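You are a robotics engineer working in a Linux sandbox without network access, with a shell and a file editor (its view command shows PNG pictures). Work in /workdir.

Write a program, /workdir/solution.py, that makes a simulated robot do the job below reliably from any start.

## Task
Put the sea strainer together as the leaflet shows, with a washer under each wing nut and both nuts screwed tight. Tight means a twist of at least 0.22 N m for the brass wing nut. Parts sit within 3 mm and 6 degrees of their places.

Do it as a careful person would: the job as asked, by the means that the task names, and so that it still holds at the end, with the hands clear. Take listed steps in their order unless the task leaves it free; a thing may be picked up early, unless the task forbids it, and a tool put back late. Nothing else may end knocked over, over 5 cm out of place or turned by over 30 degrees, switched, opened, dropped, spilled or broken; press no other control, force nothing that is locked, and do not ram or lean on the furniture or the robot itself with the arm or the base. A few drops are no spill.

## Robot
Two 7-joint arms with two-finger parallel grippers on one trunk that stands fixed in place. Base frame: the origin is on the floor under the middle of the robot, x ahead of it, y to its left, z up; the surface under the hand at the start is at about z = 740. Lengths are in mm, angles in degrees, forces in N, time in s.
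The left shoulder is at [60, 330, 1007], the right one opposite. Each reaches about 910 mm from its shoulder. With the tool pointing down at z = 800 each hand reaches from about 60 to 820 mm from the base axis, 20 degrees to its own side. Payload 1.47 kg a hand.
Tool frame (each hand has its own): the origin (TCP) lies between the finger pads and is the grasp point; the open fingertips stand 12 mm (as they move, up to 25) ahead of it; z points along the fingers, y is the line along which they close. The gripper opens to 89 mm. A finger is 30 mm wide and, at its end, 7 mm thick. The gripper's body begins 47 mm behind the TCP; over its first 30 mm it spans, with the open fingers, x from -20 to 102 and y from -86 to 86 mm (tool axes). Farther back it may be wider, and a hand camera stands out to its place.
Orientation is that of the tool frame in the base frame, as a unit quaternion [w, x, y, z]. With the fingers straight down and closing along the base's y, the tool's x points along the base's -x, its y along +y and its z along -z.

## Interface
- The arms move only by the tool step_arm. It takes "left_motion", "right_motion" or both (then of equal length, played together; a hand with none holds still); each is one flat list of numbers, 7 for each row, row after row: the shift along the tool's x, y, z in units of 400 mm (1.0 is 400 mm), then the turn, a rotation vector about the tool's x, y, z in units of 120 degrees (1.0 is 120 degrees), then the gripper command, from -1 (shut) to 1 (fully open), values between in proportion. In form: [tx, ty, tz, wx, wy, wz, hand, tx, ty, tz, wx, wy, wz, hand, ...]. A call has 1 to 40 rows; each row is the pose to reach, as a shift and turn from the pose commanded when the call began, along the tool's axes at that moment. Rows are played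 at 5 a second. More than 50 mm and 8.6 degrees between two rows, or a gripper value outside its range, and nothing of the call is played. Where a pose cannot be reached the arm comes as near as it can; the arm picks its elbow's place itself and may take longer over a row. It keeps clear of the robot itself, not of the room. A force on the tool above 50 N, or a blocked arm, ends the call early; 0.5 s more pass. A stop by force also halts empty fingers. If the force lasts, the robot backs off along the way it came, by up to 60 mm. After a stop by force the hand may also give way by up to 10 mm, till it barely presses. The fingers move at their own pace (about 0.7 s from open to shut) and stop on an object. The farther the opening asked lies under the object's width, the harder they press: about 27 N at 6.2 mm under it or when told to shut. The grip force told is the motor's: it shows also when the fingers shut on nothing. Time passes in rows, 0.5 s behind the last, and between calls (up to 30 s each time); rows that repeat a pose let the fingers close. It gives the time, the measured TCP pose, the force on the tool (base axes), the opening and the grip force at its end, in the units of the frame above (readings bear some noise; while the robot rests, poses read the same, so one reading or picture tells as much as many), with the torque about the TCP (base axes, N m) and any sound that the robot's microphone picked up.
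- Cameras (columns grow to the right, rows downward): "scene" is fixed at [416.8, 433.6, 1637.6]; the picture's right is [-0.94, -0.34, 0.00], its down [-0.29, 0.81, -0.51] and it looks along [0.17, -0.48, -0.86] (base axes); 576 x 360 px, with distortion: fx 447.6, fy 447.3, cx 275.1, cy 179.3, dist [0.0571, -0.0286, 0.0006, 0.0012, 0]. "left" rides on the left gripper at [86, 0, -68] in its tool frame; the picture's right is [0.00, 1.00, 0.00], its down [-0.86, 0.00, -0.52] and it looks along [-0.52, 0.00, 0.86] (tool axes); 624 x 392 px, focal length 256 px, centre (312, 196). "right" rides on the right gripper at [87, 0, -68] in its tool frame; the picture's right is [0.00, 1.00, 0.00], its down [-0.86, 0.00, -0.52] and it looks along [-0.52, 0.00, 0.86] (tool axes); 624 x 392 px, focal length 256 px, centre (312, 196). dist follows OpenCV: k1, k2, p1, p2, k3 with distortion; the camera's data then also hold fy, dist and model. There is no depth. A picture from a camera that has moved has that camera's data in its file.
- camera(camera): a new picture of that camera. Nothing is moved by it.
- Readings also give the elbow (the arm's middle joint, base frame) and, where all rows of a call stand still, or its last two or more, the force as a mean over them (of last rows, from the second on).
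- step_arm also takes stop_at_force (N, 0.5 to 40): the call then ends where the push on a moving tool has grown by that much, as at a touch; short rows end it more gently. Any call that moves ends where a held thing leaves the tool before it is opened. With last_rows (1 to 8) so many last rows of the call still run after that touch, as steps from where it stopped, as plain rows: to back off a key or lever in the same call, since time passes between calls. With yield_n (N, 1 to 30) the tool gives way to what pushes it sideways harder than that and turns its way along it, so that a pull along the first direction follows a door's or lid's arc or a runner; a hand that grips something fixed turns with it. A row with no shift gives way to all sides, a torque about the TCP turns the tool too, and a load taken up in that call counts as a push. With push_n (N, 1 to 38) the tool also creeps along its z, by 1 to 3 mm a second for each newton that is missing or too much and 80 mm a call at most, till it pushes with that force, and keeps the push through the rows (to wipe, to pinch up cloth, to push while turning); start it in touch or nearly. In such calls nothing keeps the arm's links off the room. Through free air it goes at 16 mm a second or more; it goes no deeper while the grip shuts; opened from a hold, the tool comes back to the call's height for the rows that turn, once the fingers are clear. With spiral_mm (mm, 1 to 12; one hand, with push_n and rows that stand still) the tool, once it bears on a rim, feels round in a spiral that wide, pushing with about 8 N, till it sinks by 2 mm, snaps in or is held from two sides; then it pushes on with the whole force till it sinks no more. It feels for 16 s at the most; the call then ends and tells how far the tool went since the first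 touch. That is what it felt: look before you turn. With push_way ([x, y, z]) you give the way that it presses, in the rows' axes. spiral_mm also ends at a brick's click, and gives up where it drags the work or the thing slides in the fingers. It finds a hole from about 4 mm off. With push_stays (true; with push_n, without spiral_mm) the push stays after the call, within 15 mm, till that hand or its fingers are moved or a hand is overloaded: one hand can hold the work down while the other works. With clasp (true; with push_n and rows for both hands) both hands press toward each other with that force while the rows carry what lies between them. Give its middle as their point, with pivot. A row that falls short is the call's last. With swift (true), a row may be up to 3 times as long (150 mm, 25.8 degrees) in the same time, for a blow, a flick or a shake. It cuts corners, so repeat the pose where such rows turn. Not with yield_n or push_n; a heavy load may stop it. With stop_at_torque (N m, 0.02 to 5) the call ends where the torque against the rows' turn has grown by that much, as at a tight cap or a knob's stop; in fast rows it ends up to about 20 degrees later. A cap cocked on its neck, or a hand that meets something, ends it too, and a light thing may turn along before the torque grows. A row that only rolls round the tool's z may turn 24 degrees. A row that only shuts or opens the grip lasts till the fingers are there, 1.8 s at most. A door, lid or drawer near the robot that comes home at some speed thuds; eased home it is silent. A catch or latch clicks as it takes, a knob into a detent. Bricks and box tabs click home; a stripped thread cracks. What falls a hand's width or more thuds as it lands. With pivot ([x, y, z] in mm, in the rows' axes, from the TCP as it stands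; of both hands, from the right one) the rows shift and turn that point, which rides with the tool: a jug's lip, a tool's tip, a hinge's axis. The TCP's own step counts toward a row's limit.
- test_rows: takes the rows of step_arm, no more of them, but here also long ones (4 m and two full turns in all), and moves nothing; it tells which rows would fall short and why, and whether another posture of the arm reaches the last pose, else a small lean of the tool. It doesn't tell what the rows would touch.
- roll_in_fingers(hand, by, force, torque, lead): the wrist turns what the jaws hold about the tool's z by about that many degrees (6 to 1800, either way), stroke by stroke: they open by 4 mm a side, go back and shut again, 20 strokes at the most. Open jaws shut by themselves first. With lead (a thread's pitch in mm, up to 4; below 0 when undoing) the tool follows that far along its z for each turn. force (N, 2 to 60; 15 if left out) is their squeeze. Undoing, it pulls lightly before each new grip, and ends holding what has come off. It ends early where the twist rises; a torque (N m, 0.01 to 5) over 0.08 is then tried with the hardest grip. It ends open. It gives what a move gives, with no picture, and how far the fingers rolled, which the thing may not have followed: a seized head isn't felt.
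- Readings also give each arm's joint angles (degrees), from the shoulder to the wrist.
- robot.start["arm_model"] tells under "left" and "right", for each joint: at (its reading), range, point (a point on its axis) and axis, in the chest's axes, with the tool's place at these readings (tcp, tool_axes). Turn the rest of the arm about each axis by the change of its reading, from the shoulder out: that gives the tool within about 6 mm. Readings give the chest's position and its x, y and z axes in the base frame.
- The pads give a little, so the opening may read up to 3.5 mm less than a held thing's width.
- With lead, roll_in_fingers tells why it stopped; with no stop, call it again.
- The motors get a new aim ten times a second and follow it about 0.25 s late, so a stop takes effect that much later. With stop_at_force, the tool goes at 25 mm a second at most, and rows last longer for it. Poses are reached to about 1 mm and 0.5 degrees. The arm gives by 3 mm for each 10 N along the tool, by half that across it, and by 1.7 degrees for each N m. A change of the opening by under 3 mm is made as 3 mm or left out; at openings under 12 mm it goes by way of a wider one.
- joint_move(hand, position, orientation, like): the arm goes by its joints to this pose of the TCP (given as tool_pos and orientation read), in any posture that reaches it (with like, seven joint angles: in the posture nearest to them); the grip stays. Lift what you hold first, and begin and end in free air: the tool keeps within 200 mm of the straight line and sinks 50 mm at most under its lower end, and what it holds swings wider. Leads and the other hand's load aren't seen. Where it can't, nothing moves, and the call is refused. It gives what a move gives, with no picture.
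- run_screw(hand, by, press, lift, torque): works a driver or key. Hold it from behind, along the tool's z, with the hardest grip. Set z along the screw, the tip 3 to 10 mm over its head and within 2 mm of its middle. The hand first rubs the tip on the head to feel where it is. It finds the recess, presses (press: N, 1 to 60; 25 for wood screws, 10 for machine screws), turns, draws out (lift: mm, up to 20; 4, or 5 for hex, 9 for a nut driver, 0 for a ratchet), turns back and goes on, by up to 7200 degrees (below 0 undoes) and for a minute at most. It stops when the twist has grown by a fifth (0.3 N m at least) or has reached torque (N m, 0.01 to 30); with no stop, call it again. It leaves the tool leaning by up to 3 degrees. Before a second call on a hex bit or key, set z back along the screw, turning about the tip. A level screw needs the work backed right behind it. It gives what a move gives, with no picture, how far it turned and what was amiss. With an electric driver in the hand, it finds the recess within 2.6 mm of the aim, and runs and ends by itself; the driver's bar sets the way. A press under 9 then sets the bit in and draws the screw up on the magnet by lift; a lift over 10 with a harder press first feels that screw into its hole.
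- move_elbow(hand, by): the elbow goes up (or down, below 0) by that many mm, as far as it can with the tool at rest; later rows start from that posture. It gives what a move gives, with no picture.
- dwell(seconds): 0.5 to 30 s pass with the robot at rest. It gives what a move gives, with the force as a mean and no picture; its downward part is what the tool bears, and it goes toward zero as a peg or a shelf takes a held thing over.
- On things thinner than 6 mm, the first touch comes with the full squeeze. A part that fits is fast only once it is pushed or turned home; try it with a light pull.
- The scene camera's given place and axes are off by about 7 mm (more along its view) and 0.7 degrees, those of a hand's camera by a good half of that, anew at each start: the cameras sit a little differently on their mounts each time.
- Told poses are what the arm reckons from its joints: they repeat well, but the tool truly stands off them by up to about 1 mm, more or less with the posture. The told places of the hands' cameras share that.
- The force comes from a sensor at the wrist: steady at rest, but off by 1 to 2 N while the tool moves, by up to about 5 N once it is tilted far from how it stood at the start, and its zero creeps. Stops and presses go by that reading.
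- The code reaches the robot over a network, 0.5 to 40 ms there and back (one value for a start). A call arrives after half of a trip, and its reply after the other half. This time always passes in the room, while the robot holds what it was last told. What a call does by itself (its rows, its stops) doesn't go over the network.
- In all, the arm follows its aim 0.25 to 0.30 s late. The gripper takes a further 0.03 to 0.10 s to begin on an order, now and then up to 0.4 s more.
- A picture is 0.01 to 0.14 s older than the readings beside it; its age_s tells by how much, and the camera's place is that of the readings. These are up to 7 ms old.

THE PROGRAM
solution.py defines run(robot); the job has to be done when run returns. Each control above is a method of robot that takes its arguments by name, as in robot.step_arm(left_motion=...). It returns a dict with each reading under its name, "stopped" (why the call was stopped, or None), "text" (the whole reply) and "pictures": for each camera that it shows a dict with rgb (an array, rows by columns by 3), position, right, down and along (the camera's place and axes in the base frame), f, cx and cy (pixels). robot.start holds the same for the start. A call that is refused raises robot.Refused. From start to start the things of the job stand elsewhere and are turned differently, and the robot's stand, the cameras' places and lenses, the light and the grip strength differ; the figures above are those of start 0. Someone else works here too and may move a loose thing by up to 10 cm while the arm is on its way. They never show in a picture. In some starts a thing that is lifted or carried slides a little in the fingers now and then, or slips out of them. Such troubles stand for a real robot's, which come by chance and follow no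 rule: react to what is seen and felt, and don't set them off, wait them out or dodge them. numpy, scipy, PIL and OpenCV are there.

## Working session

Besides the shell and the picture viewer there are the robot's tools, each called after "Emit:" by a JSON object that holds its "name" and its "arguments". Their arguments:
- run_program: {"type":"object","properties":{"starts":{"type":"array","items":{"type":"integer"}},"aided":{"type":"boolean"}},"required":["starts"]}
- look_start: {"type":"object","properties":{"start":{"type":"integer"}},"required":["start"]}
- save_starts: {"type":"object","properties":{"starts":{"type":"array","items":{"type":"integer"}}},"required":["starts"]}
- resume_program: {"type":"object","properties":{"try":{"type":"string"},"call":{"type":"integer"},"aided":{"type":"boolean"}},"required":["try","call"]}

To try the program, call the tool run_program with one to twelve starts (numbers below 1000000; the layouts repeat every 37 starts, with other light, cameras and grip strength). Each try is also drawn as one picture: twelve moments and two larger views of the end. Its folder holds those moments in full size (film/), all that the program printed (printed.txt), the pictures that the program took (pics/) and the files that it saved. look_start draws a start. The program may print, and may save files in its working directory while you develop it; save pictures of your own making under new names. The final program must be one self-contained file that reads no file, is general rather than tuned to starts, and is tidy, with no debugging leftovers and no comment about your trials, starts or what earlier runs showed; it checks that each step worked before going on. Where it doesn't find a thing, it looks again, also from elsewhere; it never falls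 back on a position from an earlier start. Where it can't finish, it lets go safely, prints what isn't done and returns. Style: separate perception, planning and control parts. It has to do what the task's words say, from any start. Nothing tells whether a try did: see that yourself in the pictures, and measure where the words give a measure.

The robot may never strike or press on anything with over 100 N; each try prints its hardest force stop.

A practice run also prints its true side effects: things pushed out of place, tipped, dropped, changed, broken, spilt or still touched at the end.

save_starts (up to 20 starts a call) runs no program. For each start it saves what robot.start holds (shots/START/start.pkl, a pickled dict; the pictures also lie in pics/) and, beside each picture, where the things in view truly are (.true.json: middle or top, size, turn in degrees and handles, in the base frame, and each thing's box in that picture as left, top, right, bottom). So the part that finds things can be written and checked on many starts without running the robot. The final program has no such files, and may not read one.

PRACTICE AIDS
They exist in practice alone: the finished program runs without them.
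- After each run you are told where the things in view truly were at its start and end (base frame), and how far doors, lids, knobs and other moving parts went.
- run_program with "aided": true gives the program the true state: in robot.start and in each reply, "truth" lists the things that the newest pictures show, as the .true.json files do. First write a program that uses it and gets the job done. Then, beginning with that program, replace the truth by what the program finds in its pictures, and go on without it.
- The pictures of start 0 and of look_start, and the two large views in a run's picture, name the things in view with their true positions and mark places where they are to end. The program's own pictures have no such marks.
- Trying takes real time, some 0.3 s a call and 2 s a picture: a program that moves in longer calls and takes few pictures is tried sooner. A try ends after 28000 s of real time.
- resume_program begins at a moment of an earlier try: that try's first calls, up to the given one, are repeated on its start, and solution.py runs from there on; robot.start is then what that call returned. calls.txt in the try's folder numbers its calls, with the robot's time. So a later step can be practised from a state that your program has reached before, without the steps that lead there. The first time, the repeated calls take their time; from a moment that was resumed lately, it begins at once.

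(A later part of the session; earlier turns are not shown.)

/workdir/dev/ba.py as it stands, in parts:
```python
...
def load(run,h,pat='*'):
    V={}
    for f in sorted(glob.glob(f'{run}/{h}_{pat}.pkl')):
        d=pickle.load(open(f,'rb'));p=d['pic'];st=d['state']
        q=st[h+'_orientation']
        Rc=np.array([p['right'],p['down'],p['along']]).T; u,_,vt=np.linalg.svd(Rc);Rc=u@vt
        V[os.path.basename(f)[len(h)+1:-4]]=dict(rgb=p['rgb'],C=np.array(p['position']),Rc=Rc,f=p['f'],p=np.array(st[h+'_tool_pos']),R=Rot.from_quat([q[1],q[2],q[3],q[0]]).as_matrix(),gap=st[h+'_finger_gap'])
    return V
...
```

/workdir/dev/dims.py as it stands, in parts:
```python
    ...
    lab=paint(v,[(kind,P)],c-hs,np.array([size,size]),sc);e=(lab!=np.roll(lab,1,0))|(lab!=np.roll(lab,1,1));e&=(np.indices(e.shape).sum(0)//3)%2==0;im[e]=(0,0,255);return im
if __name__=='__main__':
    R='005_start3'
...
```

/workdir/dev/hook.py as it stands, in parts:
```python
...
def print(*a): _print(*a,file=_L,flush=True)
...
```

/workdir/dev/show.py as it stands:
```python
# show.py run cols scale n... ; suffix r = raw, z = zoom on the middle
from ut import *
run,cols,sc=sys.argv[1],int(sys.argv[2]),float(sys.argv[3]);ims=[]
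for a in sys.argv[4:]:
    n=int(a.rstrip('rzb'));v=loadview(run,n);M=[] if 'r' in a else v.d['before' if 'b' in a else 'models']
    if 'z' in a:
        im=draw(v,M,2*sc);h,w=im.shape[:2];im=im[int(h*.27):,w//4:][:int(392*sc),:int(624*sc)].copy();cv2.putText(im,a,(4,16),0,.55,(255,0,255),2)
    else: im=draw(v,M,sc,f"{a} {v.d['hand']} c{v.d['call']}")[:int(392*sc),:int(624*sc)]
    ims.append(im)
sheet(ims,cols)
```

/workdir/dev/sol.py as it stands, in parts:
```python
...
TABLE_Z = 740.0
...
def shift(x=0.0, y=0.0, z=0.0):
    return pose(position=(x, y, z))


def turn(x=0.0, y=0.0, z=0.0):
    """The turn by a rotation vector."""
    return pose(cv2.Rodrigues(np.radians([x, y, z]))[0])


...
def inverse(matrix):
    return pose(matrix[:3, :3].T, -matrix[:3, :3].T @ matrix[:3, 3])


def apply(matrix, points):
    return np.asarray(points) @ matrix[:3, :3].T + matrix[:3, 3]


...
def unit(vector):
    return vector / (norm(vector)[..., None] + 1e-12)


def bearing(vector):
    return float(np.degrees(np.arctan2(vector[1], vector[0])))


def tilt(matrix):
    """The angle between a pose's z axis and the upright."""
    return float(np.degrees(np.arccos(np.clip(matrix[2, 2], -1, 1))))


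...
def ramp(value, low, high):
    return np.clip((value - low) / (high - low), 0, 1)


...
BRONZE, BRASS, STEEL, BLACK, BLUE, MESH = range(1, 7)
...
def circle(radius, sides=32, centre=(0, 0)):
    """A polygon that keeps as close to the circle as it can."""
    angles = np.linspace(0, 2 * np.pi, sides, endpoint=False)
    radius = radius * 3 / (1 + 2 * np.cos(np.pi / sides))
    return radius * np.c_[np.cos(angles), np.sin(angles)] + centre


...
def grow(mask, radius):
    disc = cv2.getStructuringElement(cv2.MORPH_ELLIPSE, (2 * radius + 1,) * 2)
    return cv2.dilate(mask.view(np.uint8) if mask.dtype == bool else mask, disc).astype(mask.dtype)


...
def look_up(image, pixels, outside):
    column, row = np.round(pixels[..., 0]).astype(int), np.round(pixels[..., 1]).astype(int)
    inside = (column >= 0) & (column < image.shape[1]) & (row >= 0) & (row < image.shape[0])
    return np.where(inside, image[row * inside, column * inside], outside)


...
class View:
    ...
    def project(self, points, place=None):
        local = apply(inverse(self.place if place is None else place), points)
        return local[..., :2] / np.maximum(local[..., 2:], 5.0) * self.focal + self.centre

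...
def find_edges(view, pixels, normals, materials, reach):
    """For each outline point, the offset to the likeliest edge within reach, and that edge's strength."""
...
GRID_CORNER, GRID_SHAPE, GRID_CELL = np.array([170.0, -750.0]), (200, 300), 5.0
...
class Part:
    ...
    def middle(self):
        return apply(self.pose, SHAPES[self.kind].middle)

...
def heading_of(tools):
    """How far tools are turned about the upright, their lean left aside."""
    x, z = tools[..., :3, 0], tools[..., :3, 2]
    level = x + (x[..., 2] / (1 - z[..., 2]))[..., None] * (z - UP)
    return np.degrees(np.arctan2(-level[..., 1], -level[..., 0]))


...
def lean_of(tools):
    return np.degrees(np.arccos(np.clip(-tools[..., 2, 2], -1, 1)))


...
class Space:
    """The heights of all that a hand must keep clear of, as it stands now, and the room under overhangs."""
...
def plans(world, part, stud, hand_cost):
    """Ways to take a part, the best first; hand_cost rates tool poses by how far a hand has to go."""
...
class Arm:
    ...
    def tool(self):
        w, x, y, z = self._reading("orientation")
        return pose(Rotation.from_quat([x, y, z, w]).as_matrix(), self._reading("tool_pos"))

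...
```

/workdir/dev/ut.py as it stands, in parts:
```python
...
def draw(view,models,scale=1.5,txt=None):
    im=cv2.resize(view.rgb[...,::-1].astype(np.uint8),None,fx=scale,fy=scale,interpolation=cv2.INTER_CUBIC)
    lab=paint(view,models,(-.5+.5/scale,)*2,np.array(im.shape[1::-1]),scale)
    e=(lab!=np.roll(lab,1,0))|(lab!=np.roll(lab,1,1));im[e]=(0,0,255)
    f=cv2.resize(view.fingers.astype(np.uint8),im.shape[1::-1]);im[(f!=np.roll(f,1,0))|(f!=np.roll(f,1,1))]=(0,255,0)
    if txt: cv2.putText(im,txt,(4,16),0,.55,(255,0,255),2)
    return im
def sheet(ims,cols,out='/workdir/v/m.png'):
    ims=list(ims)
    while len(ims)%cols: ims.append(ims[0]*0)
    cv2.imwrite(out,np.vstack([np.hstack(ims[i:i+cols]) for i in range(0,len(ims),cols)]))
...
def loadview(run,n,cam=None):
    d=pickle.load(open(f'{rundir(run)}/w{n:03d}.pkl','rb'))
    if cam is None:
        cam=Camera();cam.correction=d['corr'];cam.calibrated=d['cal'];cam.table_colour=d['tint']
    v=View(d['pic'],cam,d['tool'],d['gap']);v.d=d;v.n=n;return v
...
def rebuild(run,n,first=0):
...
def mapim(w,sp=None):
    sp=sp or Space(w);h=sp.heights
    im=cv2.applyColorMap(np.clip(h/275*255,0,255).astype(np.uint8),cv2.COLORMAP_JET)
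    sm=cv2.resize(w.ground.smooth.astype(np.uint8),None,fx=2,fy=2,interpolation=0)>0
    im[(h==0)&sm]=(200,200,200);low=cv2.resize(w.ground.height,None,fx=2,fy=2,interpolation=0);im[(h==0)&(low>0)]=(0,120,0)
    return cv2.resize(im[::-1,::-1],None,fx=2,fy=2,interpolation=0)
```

View /workdir/v/m.png

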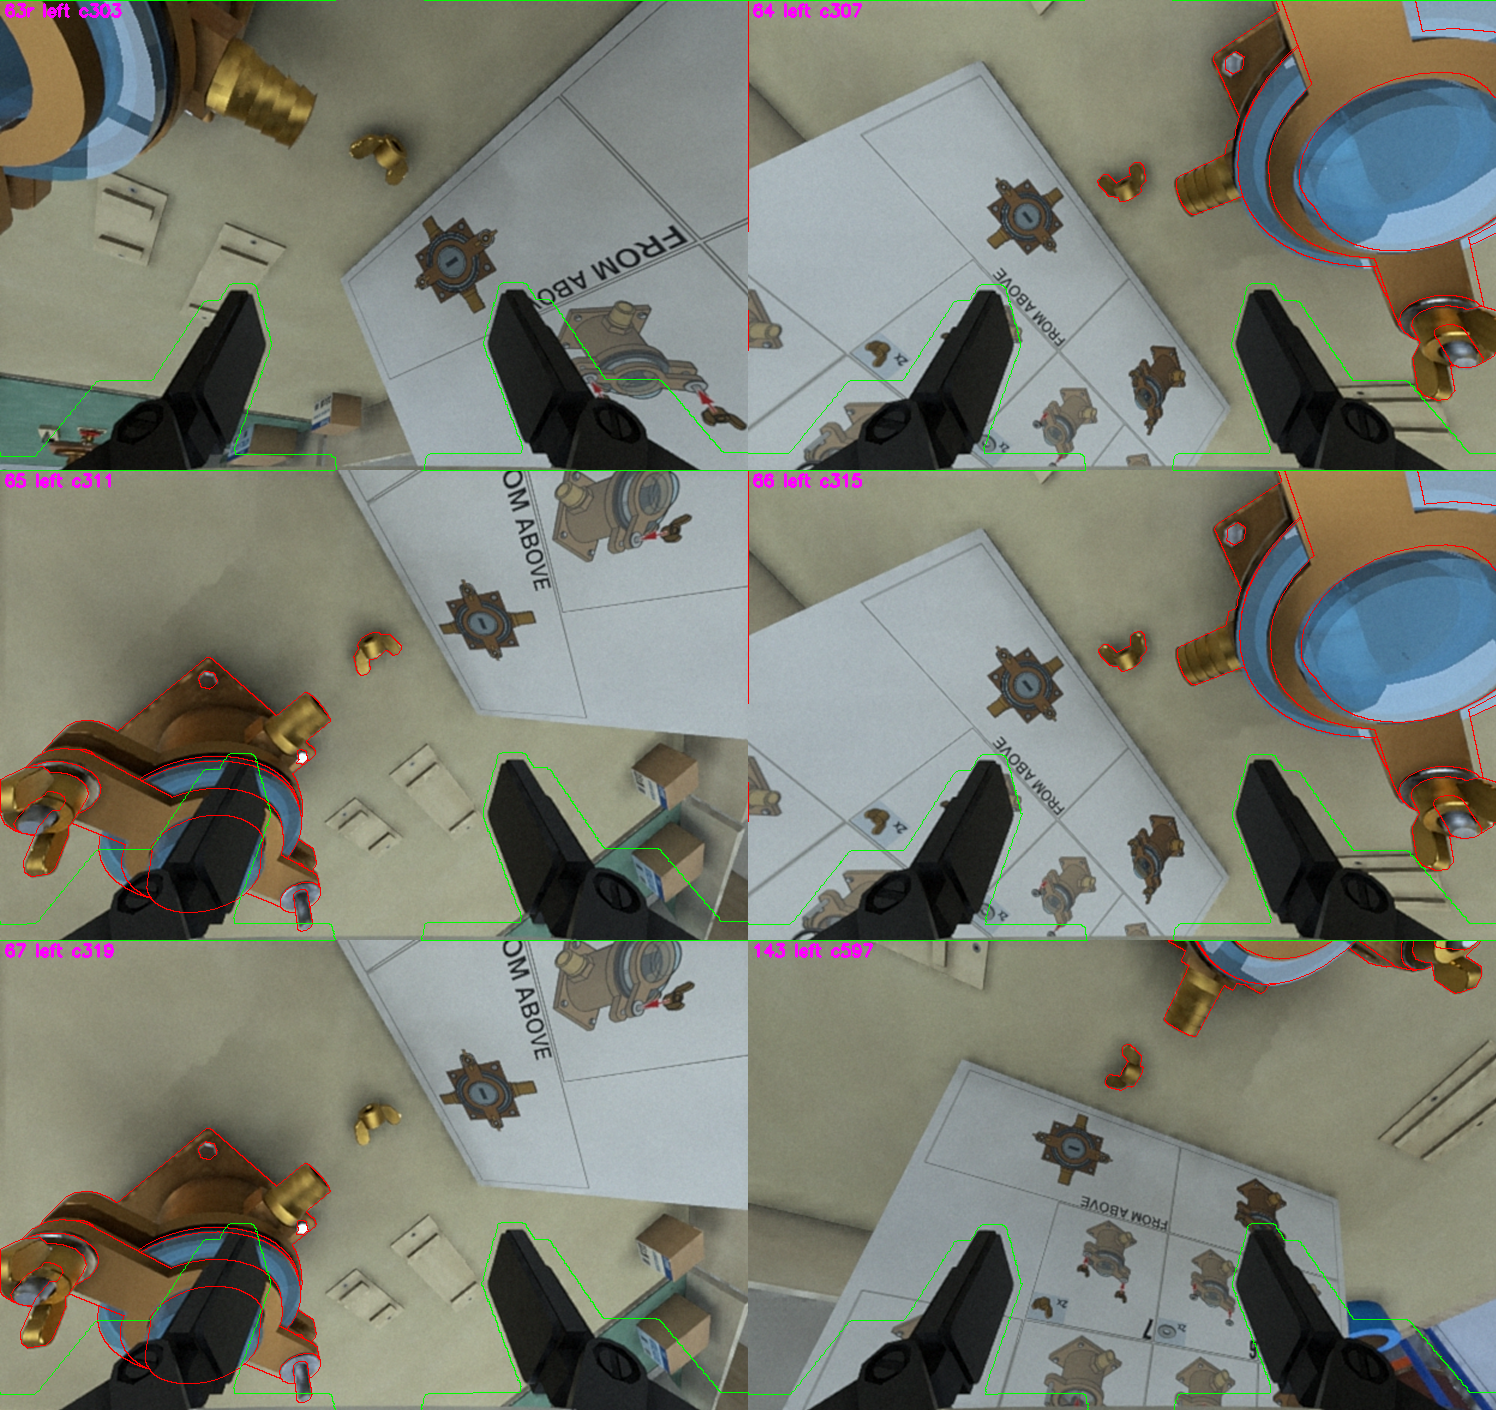

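```bash
cd /workdir/dev; head -14 ../runs/034_start124/log.txt | cut -c1-200; grep -n "nut" ../runs/034_start124/log.txt | head; cat > t3.py <<'E'
from ut import *
import sol
run,n=sys.argv[1],int(sys.argv[2])
w=rebuild(run,n)
for p in w.parts:
    if p.pose is not None:
        print(p.kind,p.middle,tilt(p.pose))
part=[p for p in w.parts if p.kind=='nut' and p.pose is not None and p.middle[2]<770][0]
sp=Space(w,part)
im=mapim(w,sp)
cv2.imwrite('/workdir/v/m.png',im)
P=plans(w,part,-1,lambda h,t:0*t[...,0,0])
for p in P: print(p.hand,p.tool[:3,3],lean_of(p.tool),heading_of(p.tool),p.cost,p.pinch.width)
c=((part.middle[:2]-GRID_CORNER)/GRID_CELL).astype(int)
print(w.ground.height[c[0]-6:c[0]+22,c[1]-16:c[1]+16:1].astype(int))
E
python t3.py 034_start124 66
```

```text
[3]   untwist right [ 35.1 -56.9 -32.7 134.  -27.1  97.3 -85.4] -> [ -19.6  -43.    -2.   135.9   -1.3   87.2 -118.3]
[32] body [570.   59.4 740. ] -0.07 [(array([-1.1,  1.1, -3.7]), [-0.08, -0.01, 0.16]), (array([ 1.3, -4.5,  3. ]), [-0.13, -0.23, -0.11])]
[32]    yoke 0.81 [686.3 -80.  750.2] tl5 | err[0.3 0.  0.2] tl5 dyaw0.1
[32]    lid 0.96 [648.8 203.8 757.8] tl1 | err[-0.2 -0.2 -0.2] tl0
[32]    basket 0.80 [411.4 193.5 783.1] tl1 | err[ 1.4 -0.5  0.1] tl0 dyaw0.4
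[32]    seal 0.84 [534.9 382.8 746.2] tl5 | err[-0.1 -1.2 -0.8] tl6
[32]    nut 0.91 [ 388.4 -176.5  748.9] tl90 | err[-0.6  0.5 -0.1] tl90 dyaw-3.3
[32]    nut 0.88 [705.4  44.2 748.8] tl90 | err[ 0.4 -0.8 -0.2] tl90 dyaw0.9
[32]    washer 0.84 [ 576.4 -147.2  750.7] tl1 | err[0.4 0.8 1.7] tl0
[32]    washer 0.88 [580.8 -96.4 746. ] tl0 | err[-0.2 -2.4 -3. ] tl0
[32] == install ('basket',) clock 35.4 real 96 cpu 17
[38] take v11 right [409.7 193.1 834.6] hd144 ln1 seats w8 e0 c8 sc0.74 [410.4 192.6 783.2] tl1 | err[ 0.4 -1.4  0.2] tl0 dyaw-0.5
[41]   closed 8.0 24.7 z 835.1 F [ 0.5  0.6 -0.3]
[43]   held v12 0.61/0.7 slid [-0.4  0.3  0.7] [-0.   0.3  0. ] [409.6 193.6 799. ] tl1 | err[-0.4 -0.4 -0. ] tl0 dyaw-0.6
7:[32]    nut 0.91 [ 388.4 -176.5  748.9] tl90 | err[-0.6  0.5 -0.1] tl90 dyaw-3.3
8:[32]    nut 0.88 [705.4  44.2 748.8] tl90 | err[ 0.4 -0.8 -0.2] tl90 dyaw0.9
65:[187] == install ('nut', 1) clock 241.9 real 250 cpu 27
90:[299] == install ('nut', -1) clock 393.4 real 357 cpu 31
91:[303]   study nut
92:[311]   study nut
93:[319]   lost nut v67 [706.1  44.4 748.8]
94:Trying again: no hand got a good way to the nut.
95:[341]   lost nut v74 [628.7  65.  850.5]
96:[370]   study nut
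yoke [570.1  59.7 835. ] 0.17805565594139483
lid [570.1  59.7 834.4] 0.17805565594139483
basket [570.1  59.6 796.6] 0.17805565594139483
seal [570.1  59.6 821.8] 0.17805565594139483
nut [570.2 127.7 851.9] 0.17805565594139483
nut [706.   44.1 748.9] 89.9159837473658
washer [570.1  -8.3 840. ] 0.17805565594139483
washer [570.2 127.7 839.6] 0.17805565594139483
[[  0   0   0   0   0   0   0   0   0   0   0   0   0   0   0   0   0   0   0   0   0   0   0   0   0   0   0   0   0   0   0   0]
 [  0   0   0   0   0   0   0   0   0   0   0   0   0   0   0   0   0   0   0   0   0   0   0   0   0   0   0   0   0   0   0   0]
 [  0   0   0   0   0   0   0   0   0   0   0   0   0   0   0   0   0   0   0   0   0   0   0   0   0   0   0   0   0   0   0   0]
 [  0   0   0   0   0   0   0   0   0   0   0   0   0   0   0   0   0   0   0   0   0   0   0   0   0   0   0   0   0   0   0   0]
 [  0   0   0   0   0   0   0   0   0   0   0   0   0   0   0   0   0   0   0   0   0   0   0   0   0   0   0   0   0   0   0   0]
 [  0   0   0   0   0   0   0   0   0   0   0   0   0   0   0   0   0   0   0   0   0   0   0   0   0   0   0   0   0   0   0   0]
 [  0   0   0   0   0   0   0   0   0   0   0   0   0   0   0   0   0   0   0   0   0   0   0   0   0   0   0   0   0   0   0   0]
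 [  0   0   0   0   0   0   0   0   0   0   0   0   0   0   0   0   0   0   0   0   0   0   0   0   0   0   0   0   0   0   0   0]
 [  0   0   0   0   0   0   0   0   0   0   0   0   0   0   0   0   0   0   0   0   0   0   0   0   0   0   0   0   0   0   0   0]
 [  0   0   0   0   0   0   0   0   0   0   0   0   0   0   0   0   0   0   0   0   0   0   0   0   0   0   0   0   0   0   0   0]
 [  0   0   0   0   0   0   0   0   0   0   0   0   0   0   0   0   0   0   0   0   0   0   0   0   0   0   0   0   0   0   0   0]
 [  0   0   0   0   0   0   0   0   0   0   0   0   0   0   0   0   0   0   0   0   0   0   0   0   0   0   0   0   0   0   0   0]
 [  0   0   0   0   0   0   0   0   0   0   0   0   0   0   0   0   0   0   0   0   0   0   0   0   0   0   0   0   0   0   0   0]
 [  0   0   0   0   0   0   0   0   0   0   0   0   0   0   0   0   0   0   0   0   0   0   0   0   0   0   0   0   0   0   0   0]
 [  0   0   0   0   0   0   0   0   0   0   0   0   0   0   0   0   0   0   0   0   0   0   0   0   0   0   0   0   0   0   0   0]
 [  0   0   0   0   0   0   0   0   0   0   0   0   0   0   0   0   0   0   0   0   0   0   0   0   0   0   0   0   0   0   0   0]
 [100 100 100 135 135   0  12  12 275 275   0 170  25 275  25  25   0   0   0   0   0   0   0   0   0   0   0   0   0   0   0   0]
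 [100 100 135 135 135  12  12 275 275 170 170 275  25 275  25  25 275   0   0   0   0   0   0   0   0   0   0   0   0   0   0   0]
 [  0 135 135 135 135 275  12  12  12  12 275 275 275  25 275  25 275 275   0   0   0   0   0   0   0   0   0   0   0   0   0   0]
 [  0 135 135 135 275 275  12  12  12 275 275 275  12 275 275  25  25 275   0   0   0   0   0   0   0   0   0   0   0   0   0   0]
 [135 135 135 170 170 170  12  12  12 275 275 275  12 275 275  25  25 275   0   0   0   0   0   0   0   0   0   0   0   0   0   0]
 [  0 135 170   0 170 170 170  12  12 275 275 275   0 275 275 275  25 275 275   0   0   0   0   0   0   0   0   0   0   0   0   0]
 [  0   0   0 170 170 275 275  12  12 275 275 275   0 275 275 275  25  25 275 275   0   0   0   0   0   0   0   0   0   0   0   0]
 [  0   0   0 170 275 275 275  12  12 275 275 275 275   0 275 275  25  25 275 275   0   0   0   0   0   0   0   0   0   0   0   0]
 [  0   0 170 275 275 275 275 275  12  12 275 275 275 275 275 275 275  25 275 275 275   0   0   0   0   0   0   0   0   0   0   0]
 [  0   0 275 275 275 275 275 275  12  12 275 275 275 275 275 275 275  25  25 275 275 275 135   0   0   0   0   0   0   0   0   0]
 [  0   0   0 275 275 275 275 275  12  12  12 275 275 275 275 275 275  25  25 275 275 275 275 275 275 275   0   0   0   0   0   0]
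 [275   0   0 275 275 275 275 275 275  12  12 275 275 275 275 275 275 275  25  25 275 275 275 275 275 275 275 275   0   0   0 275]]
```

View /workdir/v/m.png

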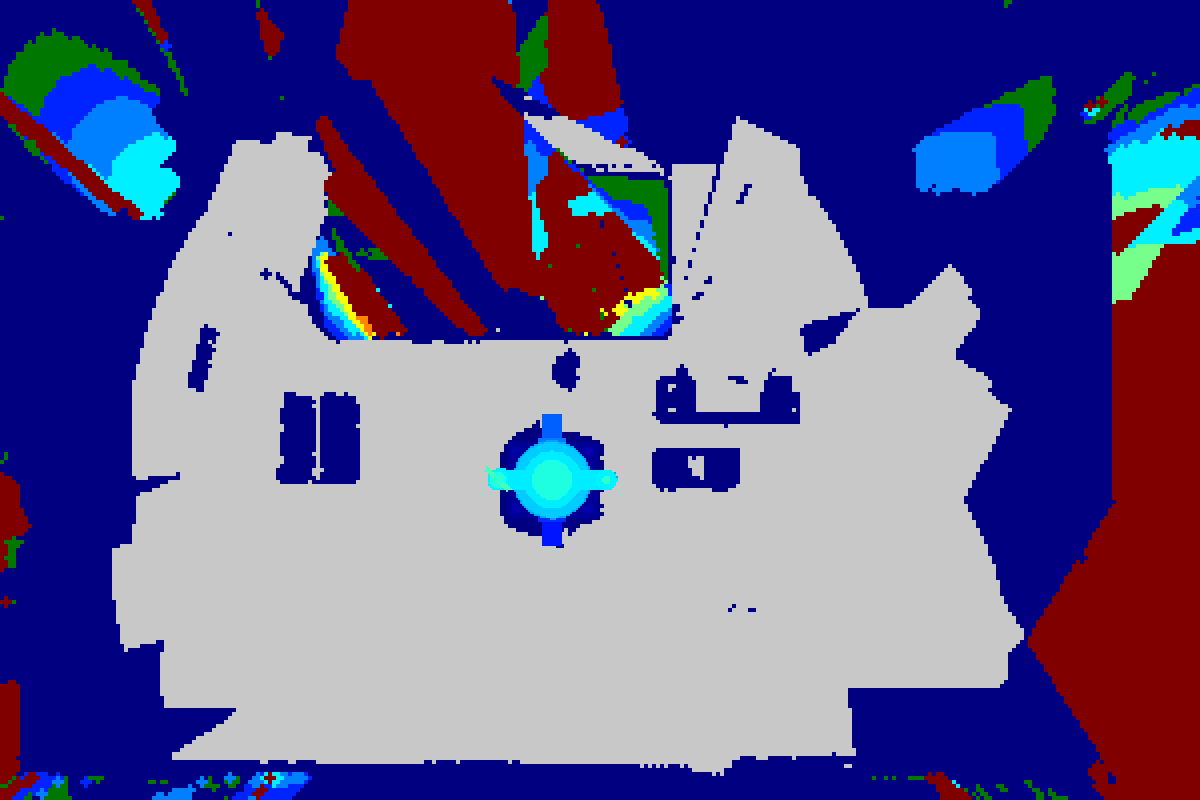

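```bash
cd /workdir; ls shots/13 shots/13/pics; python - <<'E'
import json,glob
for f in sorted(glob.glob('shots/13/pics/*.true.json'))[:3]:
    d=json.load(open(f)); print(f)
    for t in (d if isinstance(d,list) else d.get('things',d)): print('  ',t)
E
python - <<'E'
import cv2,numpy as np,pickle
ims=[]
for s in (13,1,24,29,21,22):
    st=pickle.load(open(f'/workdir/shots/{s}/start.pkl','rb'))
    im=st['pictures']['scene']['rgb'][...,::-1].copy()
    im=cv2.resize(im,None,fx=1.3,fy=1.3);cv2.putText(im,str(s),(5,20),0,.7,(255,0,255),2);ims.append(im)
cv2.imwrite('/workdir/v/m.png',np.vstack([np.hstack(ims[i:i+2]) for i in (0,2,4)]))
E
```

```text
shots/13:
pics
start.pkl

shots/13/pics:
000_left.json
000_left.png
000_left.true.json
000_right.json
000_right.png
000_right.true.json
000_scene.json
000_scene.png
000_scene.true.json
shots/13/pics/000_left.true.json
   {'name': 'strainer basket', 'centre': [410.0, 194.0, 783.0], 'size': [67.0, 67.0, 86.0], 'yaw': 145.0, 'tilt': 0, 'foot_top_z': [740.0, 826.0], 'box': [245, 102, 290, 150]}
   {'name': 'lid seal', 'centre': [535.0, 384.0, 747.0], 'size': [92.0, 92.0, 5.0], 'yaw': -77.0, 'tilt': 6, 'foot_top_z': [738.0, 755.0], 'box': [350, 163, 398, 207]}
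   {'name': 'clear lid', 'centre': [649.0, 204.0, 758.0], 'size': [92.0, 92.0, 36.0], 'yaw': 35.0, 'tilt': 0, 'foot_top_z': [740.0, 776.0], 'box': [263, 215, 306, 250]}
   {'name': 'lid yoke', 'centre': [686.0, -80.0, 750.0], 'size': [160.0, 70.0, 8.0], 'yaw': -90.0, 'tilt': 5, 'foot_top_z': [739.0, 761.0], 'box': [120, 232, 185, 258]}
   {'name': 'steel washer', 'centre': [581.0, -94.0, 749.0], 'size': [24.0, 24.0, 2.0], 'yaw': -84.0, 'tilt': 0, 'foot_top_z': [748.0, 750.0], 'box': [130, 201, 143, 211]}
   {'name': 'steel washer', 'centre': [576.0, -148.0, 749.0], 'size': [24.0, 24.0, 2.0], 'yaw': -91.0, 'tilt': 0, 'foot_top_z': [748.0, 750.0], 'box': [102, 199, 115, 209]}
   {'name': 'brass wing nut', 'centre': [705.0, 45.0, 749.0], 'size': [39.0, 18.0, 22.0], 'yaw': -7.0, 'tilt': 90, 'foot_top_z': [740.0, 758.0], 'box': [211, 246, 222, 258]}
   {'name': 'brass wing nut', 'centre': [389.0, -177.0, 749.0], 'size': [39.0, 18.0, 22.0], 'yaw': -75.0, 'tilt': 90, 'foot_top_z': [740.0, 758.0], 'box': [30, 99, 56, 117]}
shots/13/pics/000_right.true.json
   {'name': 'strainer basket', 'centre': [410.0, 194.0, 783.0], 'size': [67.0, 67.0, 86.0], 'yaw': 145.0, 'tilt': 0, 'foot_top_z': [740.0, 826.0], 'box': [544, 63, 624, 125]}
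   {'name': 'lid seal', 'centre': [535.0, 384.0, 747.0], 'size': [92.0, 92.0, 5.0], 'yaw': -77.0, 'tilt': 6, 'foot_top_z': [738.0, 755.0], 'box': [618, 172, 624, 198]}
   {'name': 'clear lid', 'centre': [649.0, 204.0, 758.0], 'size': [92.0, 92.0, 36.0], 'yaw': 35.0, 'tilt': 0, 'foot_top_z': [740.0, 776.0], 'box': [481, 210, 538, 252]}
   {'name': 'lid yoke', 'centre': [686.0, -80.0, 750.0], 'size': [160.0, 70.0, 8.0], 'yaw': -90.0, 'tilt': 5, 'foot_top_z': [739.0, 761.0], 'box': [306, 230, 391, 260]}
   {'name': 'steel washer', 'centre': [581.0, -94.0, 749.0], 'size': [24.0, 24.0, 2.0], 'yaw': -84.0, 'tilt': 0, 'foot_top_z': [748.0, 750.0], 'box': [338, 192, 353, 205]}
   {'name': 'steel washer', 'centre': [576.0, -148.0, 749.0], 'size': [24.0, 24.0, 2.0], 'yaw': -91.0, 'tilt': 0, 'foot_top_z': [748.0, 750.0], 'box': [306, 189, 320, 202]}
   {'name': 'brass wing nut', 'centre': [705.0, 45.0, 749.0], 'size': [39.0, 18.0, 22.0], 'yaw': -7.0, 'tilt': 90, 'foot_top_z': [740.0, 758.0], 'box': [405, 245, 416, 261]}
   {'name': 'brass wing nut', 'centre': [389.0, -177.0, 749.0], 'size': [39.0, 18.0, 22.0], 'yaw': -75.0, 'tilt': 90, 'foot_top_z': [740.0, 758.0], 'box': [275, 58, 305, 82]}
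shots/13/pics/000_scene.true.json
   {'name': 'strainer basket', 'centre': [410.0, 194.0, 783.0], 'size': [67.0, 67.0, 86.0], 'yaw': 145.0, 'tilt': 0, 'foot_top_z': [740.0, 826.0], 'box': [252, 170, 265, 190]}
   {'name': 'lid seal', 'centre': [535.0, 384.0, 747.0], 'size': [92.0, 92.0, 5.0], 'yaw': -77.0, 'tilt': 6, 'foot_top_z': [738.0, 755.0]}
   {'name': 'clear lid', 'centre': [649.0, 204.0, 758.0], 'size': [92.0, 92.0, 36.0], 'yaw': 35.0, 'tilt': 0, 'foot_top_z': [740.0, 776.0], 'box': [312, 159, 330, 176]}
   {'name': 'lid yoke', 'centre': [686.0, -80.0, 750.0], 'size': [160.0, 70.0, 8.0], 'yaw': -90.0, 'tilt': 5, 'foot_top_z': [739.0, 761.0], 'box': [346, 202, 372, 233]}
   {'name': 'steel washer', 'centre': [581.0, -94.0, 749.0], 'size': [24.0, 24.0, 2.0], 'yaw': -84.0, 'tilt': 0, 'foot_top_z': [748.0, 750.0], 'box': [328, 224, 335, 230]}
   {'name': 'steel washer', 'centre': [576.0, -148.0, 749.0], 'size': [24.0, 24.0, 2.0], 'yaw': -91.0, 'tilt': 0, 'foot_top_z': [748.0, 750.0], 'box': [333, 236, 340, 242]}
   {'name': 'brass wing nut', 'centre': [705.0, 45.0, 749.0], 'size': [39.0, 18.0, 22.0], 'yaw': -7.0, 'tilt': 90, 'foot_top_z': [740.0, 758.0], 'box': [344, 188, 355, 195]}
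   {'name': 'brass wing nut', 'centre': [389.0, -177.0, 749.0], 'size': [39.0, 18.0, 22.0], 'yaw': -75.0, 'tilt': 90, 'foot_top_z': [740.0, 758.0], 'box': [278, 255, 288, 265]}
```

View /workdir/v/m.png

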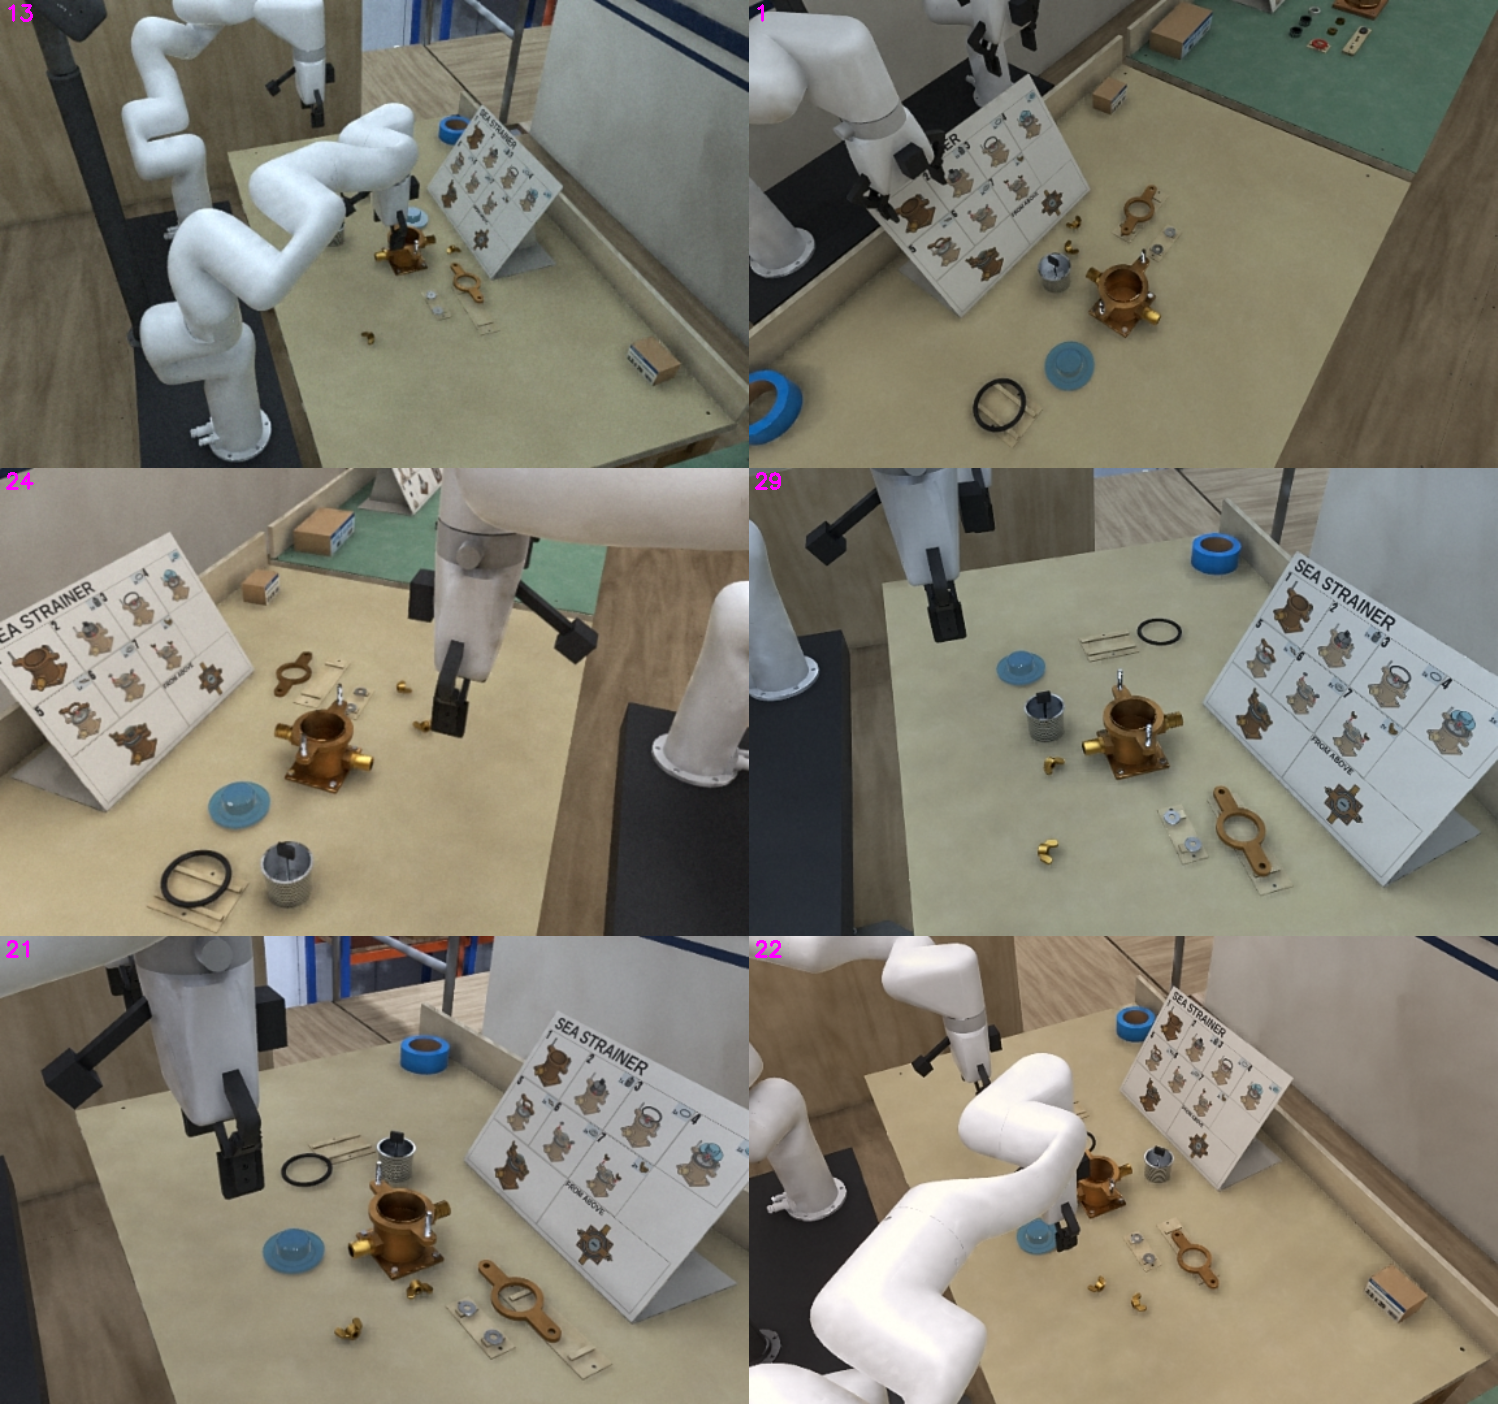

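```bash
cd /workdir/dev; python show.py 034_start124 3 0.85 0r 1r 2r 3r 4r 5r 6r 7r 8r 9r 10r 11r
```

```text
(no output)
```

View /workdir/v/m.png

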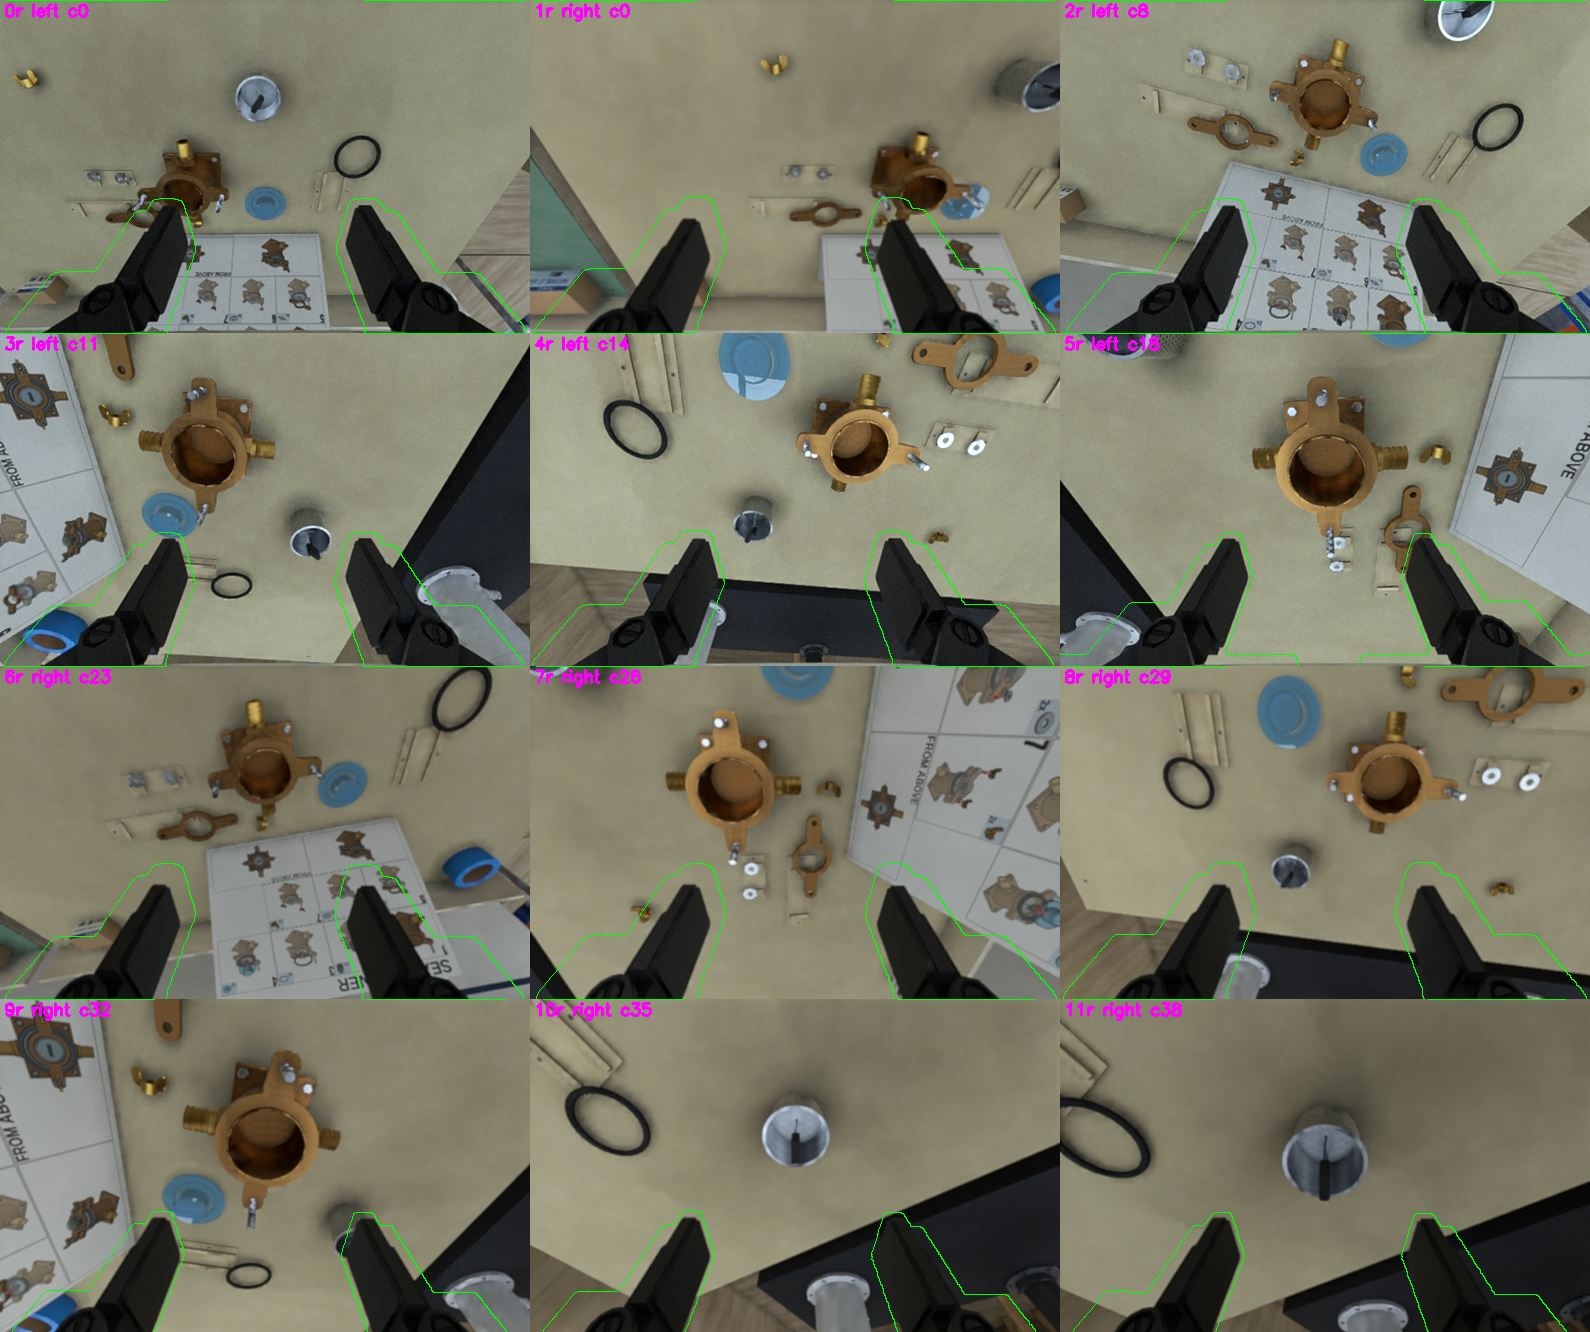

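```bash
cd /workdir/dev; cat > lf.py <<'E'
from ut import *
import sol
from scipy.optimize import least_squares
def corners(p):
    x,y,yaw,W,L,sl,z0=p
    P=shift(x,y,TABLE_Z+z0)@turn(z=yaw)@turn(y=-sl)
    return apply(P,[(0,-W/2,0),(0,W/2,0),(L,W/2,0),(L,-W/2,0)])
def edgepts(p,n=60):
    c=corners(p);t=np.linspace(.03,.97,n)[:,None]
    return np.vstack([c[i]*(1-t)+c[(i+1)%4]*t for i in range(4)]),np.vstack([np.tile(c[(i+1)%4]-c[i],(n,1)) for i in range(4)]),c.mean(0)
def measure(run,p0,ns):
    last={}
    vs=[]
    for n in ns:
        try: v=loadview(run,n)
        except FileNotFoundError: break
        vs.append(v);last[v.d['hand']]=v.camera
    for v in vs: v.camera=last[v.d['hand']]
    p=np.array(p0,float)
    for reach in (25,15,8,5,3,3):
        obs=[]
        for v in vs:
            X,D,m=edgepts(p)
            px=v.project(X);d=unit(v.project(X+0.001*D)-px);nr=np.c_[d[:,1],-d[:,0]]
            inn=v.project(X+(m-X)*0.01)-px
            nr*=-np.sign((inn*nr).sum(1))[:,None]
            ok=(apply(inverse(v.place),X)[:,2]>40)&(px>6).all(1)&(px<v.size-6).all(1)&~look_up(grow(v.fingers,6),px,True)
            if ok.sum()<5: continue
            off,st=find_edges(v,px[ok],nr[ok],np.full(ok.sum(),STEEL),reach)
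            obs.append((v,ok,px[ok]+nr[ok]*off[:,None],nr[ok],ramp(st,4,25)))
        def res(q):
            X=edgepts(q)[0]
            return np.concatenate([((v.project(X[ok])-e)*nr).sum(1)*np.sqrt(w) for v,ok,e,nr,w in obs])
        r=least_squares(res,p,loss='cauchy',f_scale=reach/3);p=r.x
    print(run,'body',vs[-1].d['models'][0][1][:2,3],'%.1f'%bearing(vs[-1].d['models'][0][1][:3,0]),'leaf',p,np.median(abs(r.fun)).round(2),[int(sum(ok[i*60:i*60+60].sum() for _,ok,*_ in obs)) for i in range(4)])
    return p,vs
if __name__=='__main__':
    p,vs=measure('034_start124',(745,135,0,400,290,55,2),list(range(12))+list(range(60,140,2)))
    ims=[]
    for v in [vs[i] for i in (2,3,6,7,14,25,30,35,40)]:
        im=draw(v,[],0.85);X=edgepts(p)[0];X=X[apply(inverse(v.place),X)[:,2]>40]
        for q in v.project(X): cv2.circle(im,tuple(int(a) for a in q*0.85),1,(0,0,255),-1)
        ims.append(im)
    sheet(ims,3)
E
python lf.py
```

```text
034_start124 body [570.   59.4] -0.1 leaf [751.2 125.8   0.5 421.2 270.1  60.    4.1] 0.29 [1724, 420, 42, 676]
```

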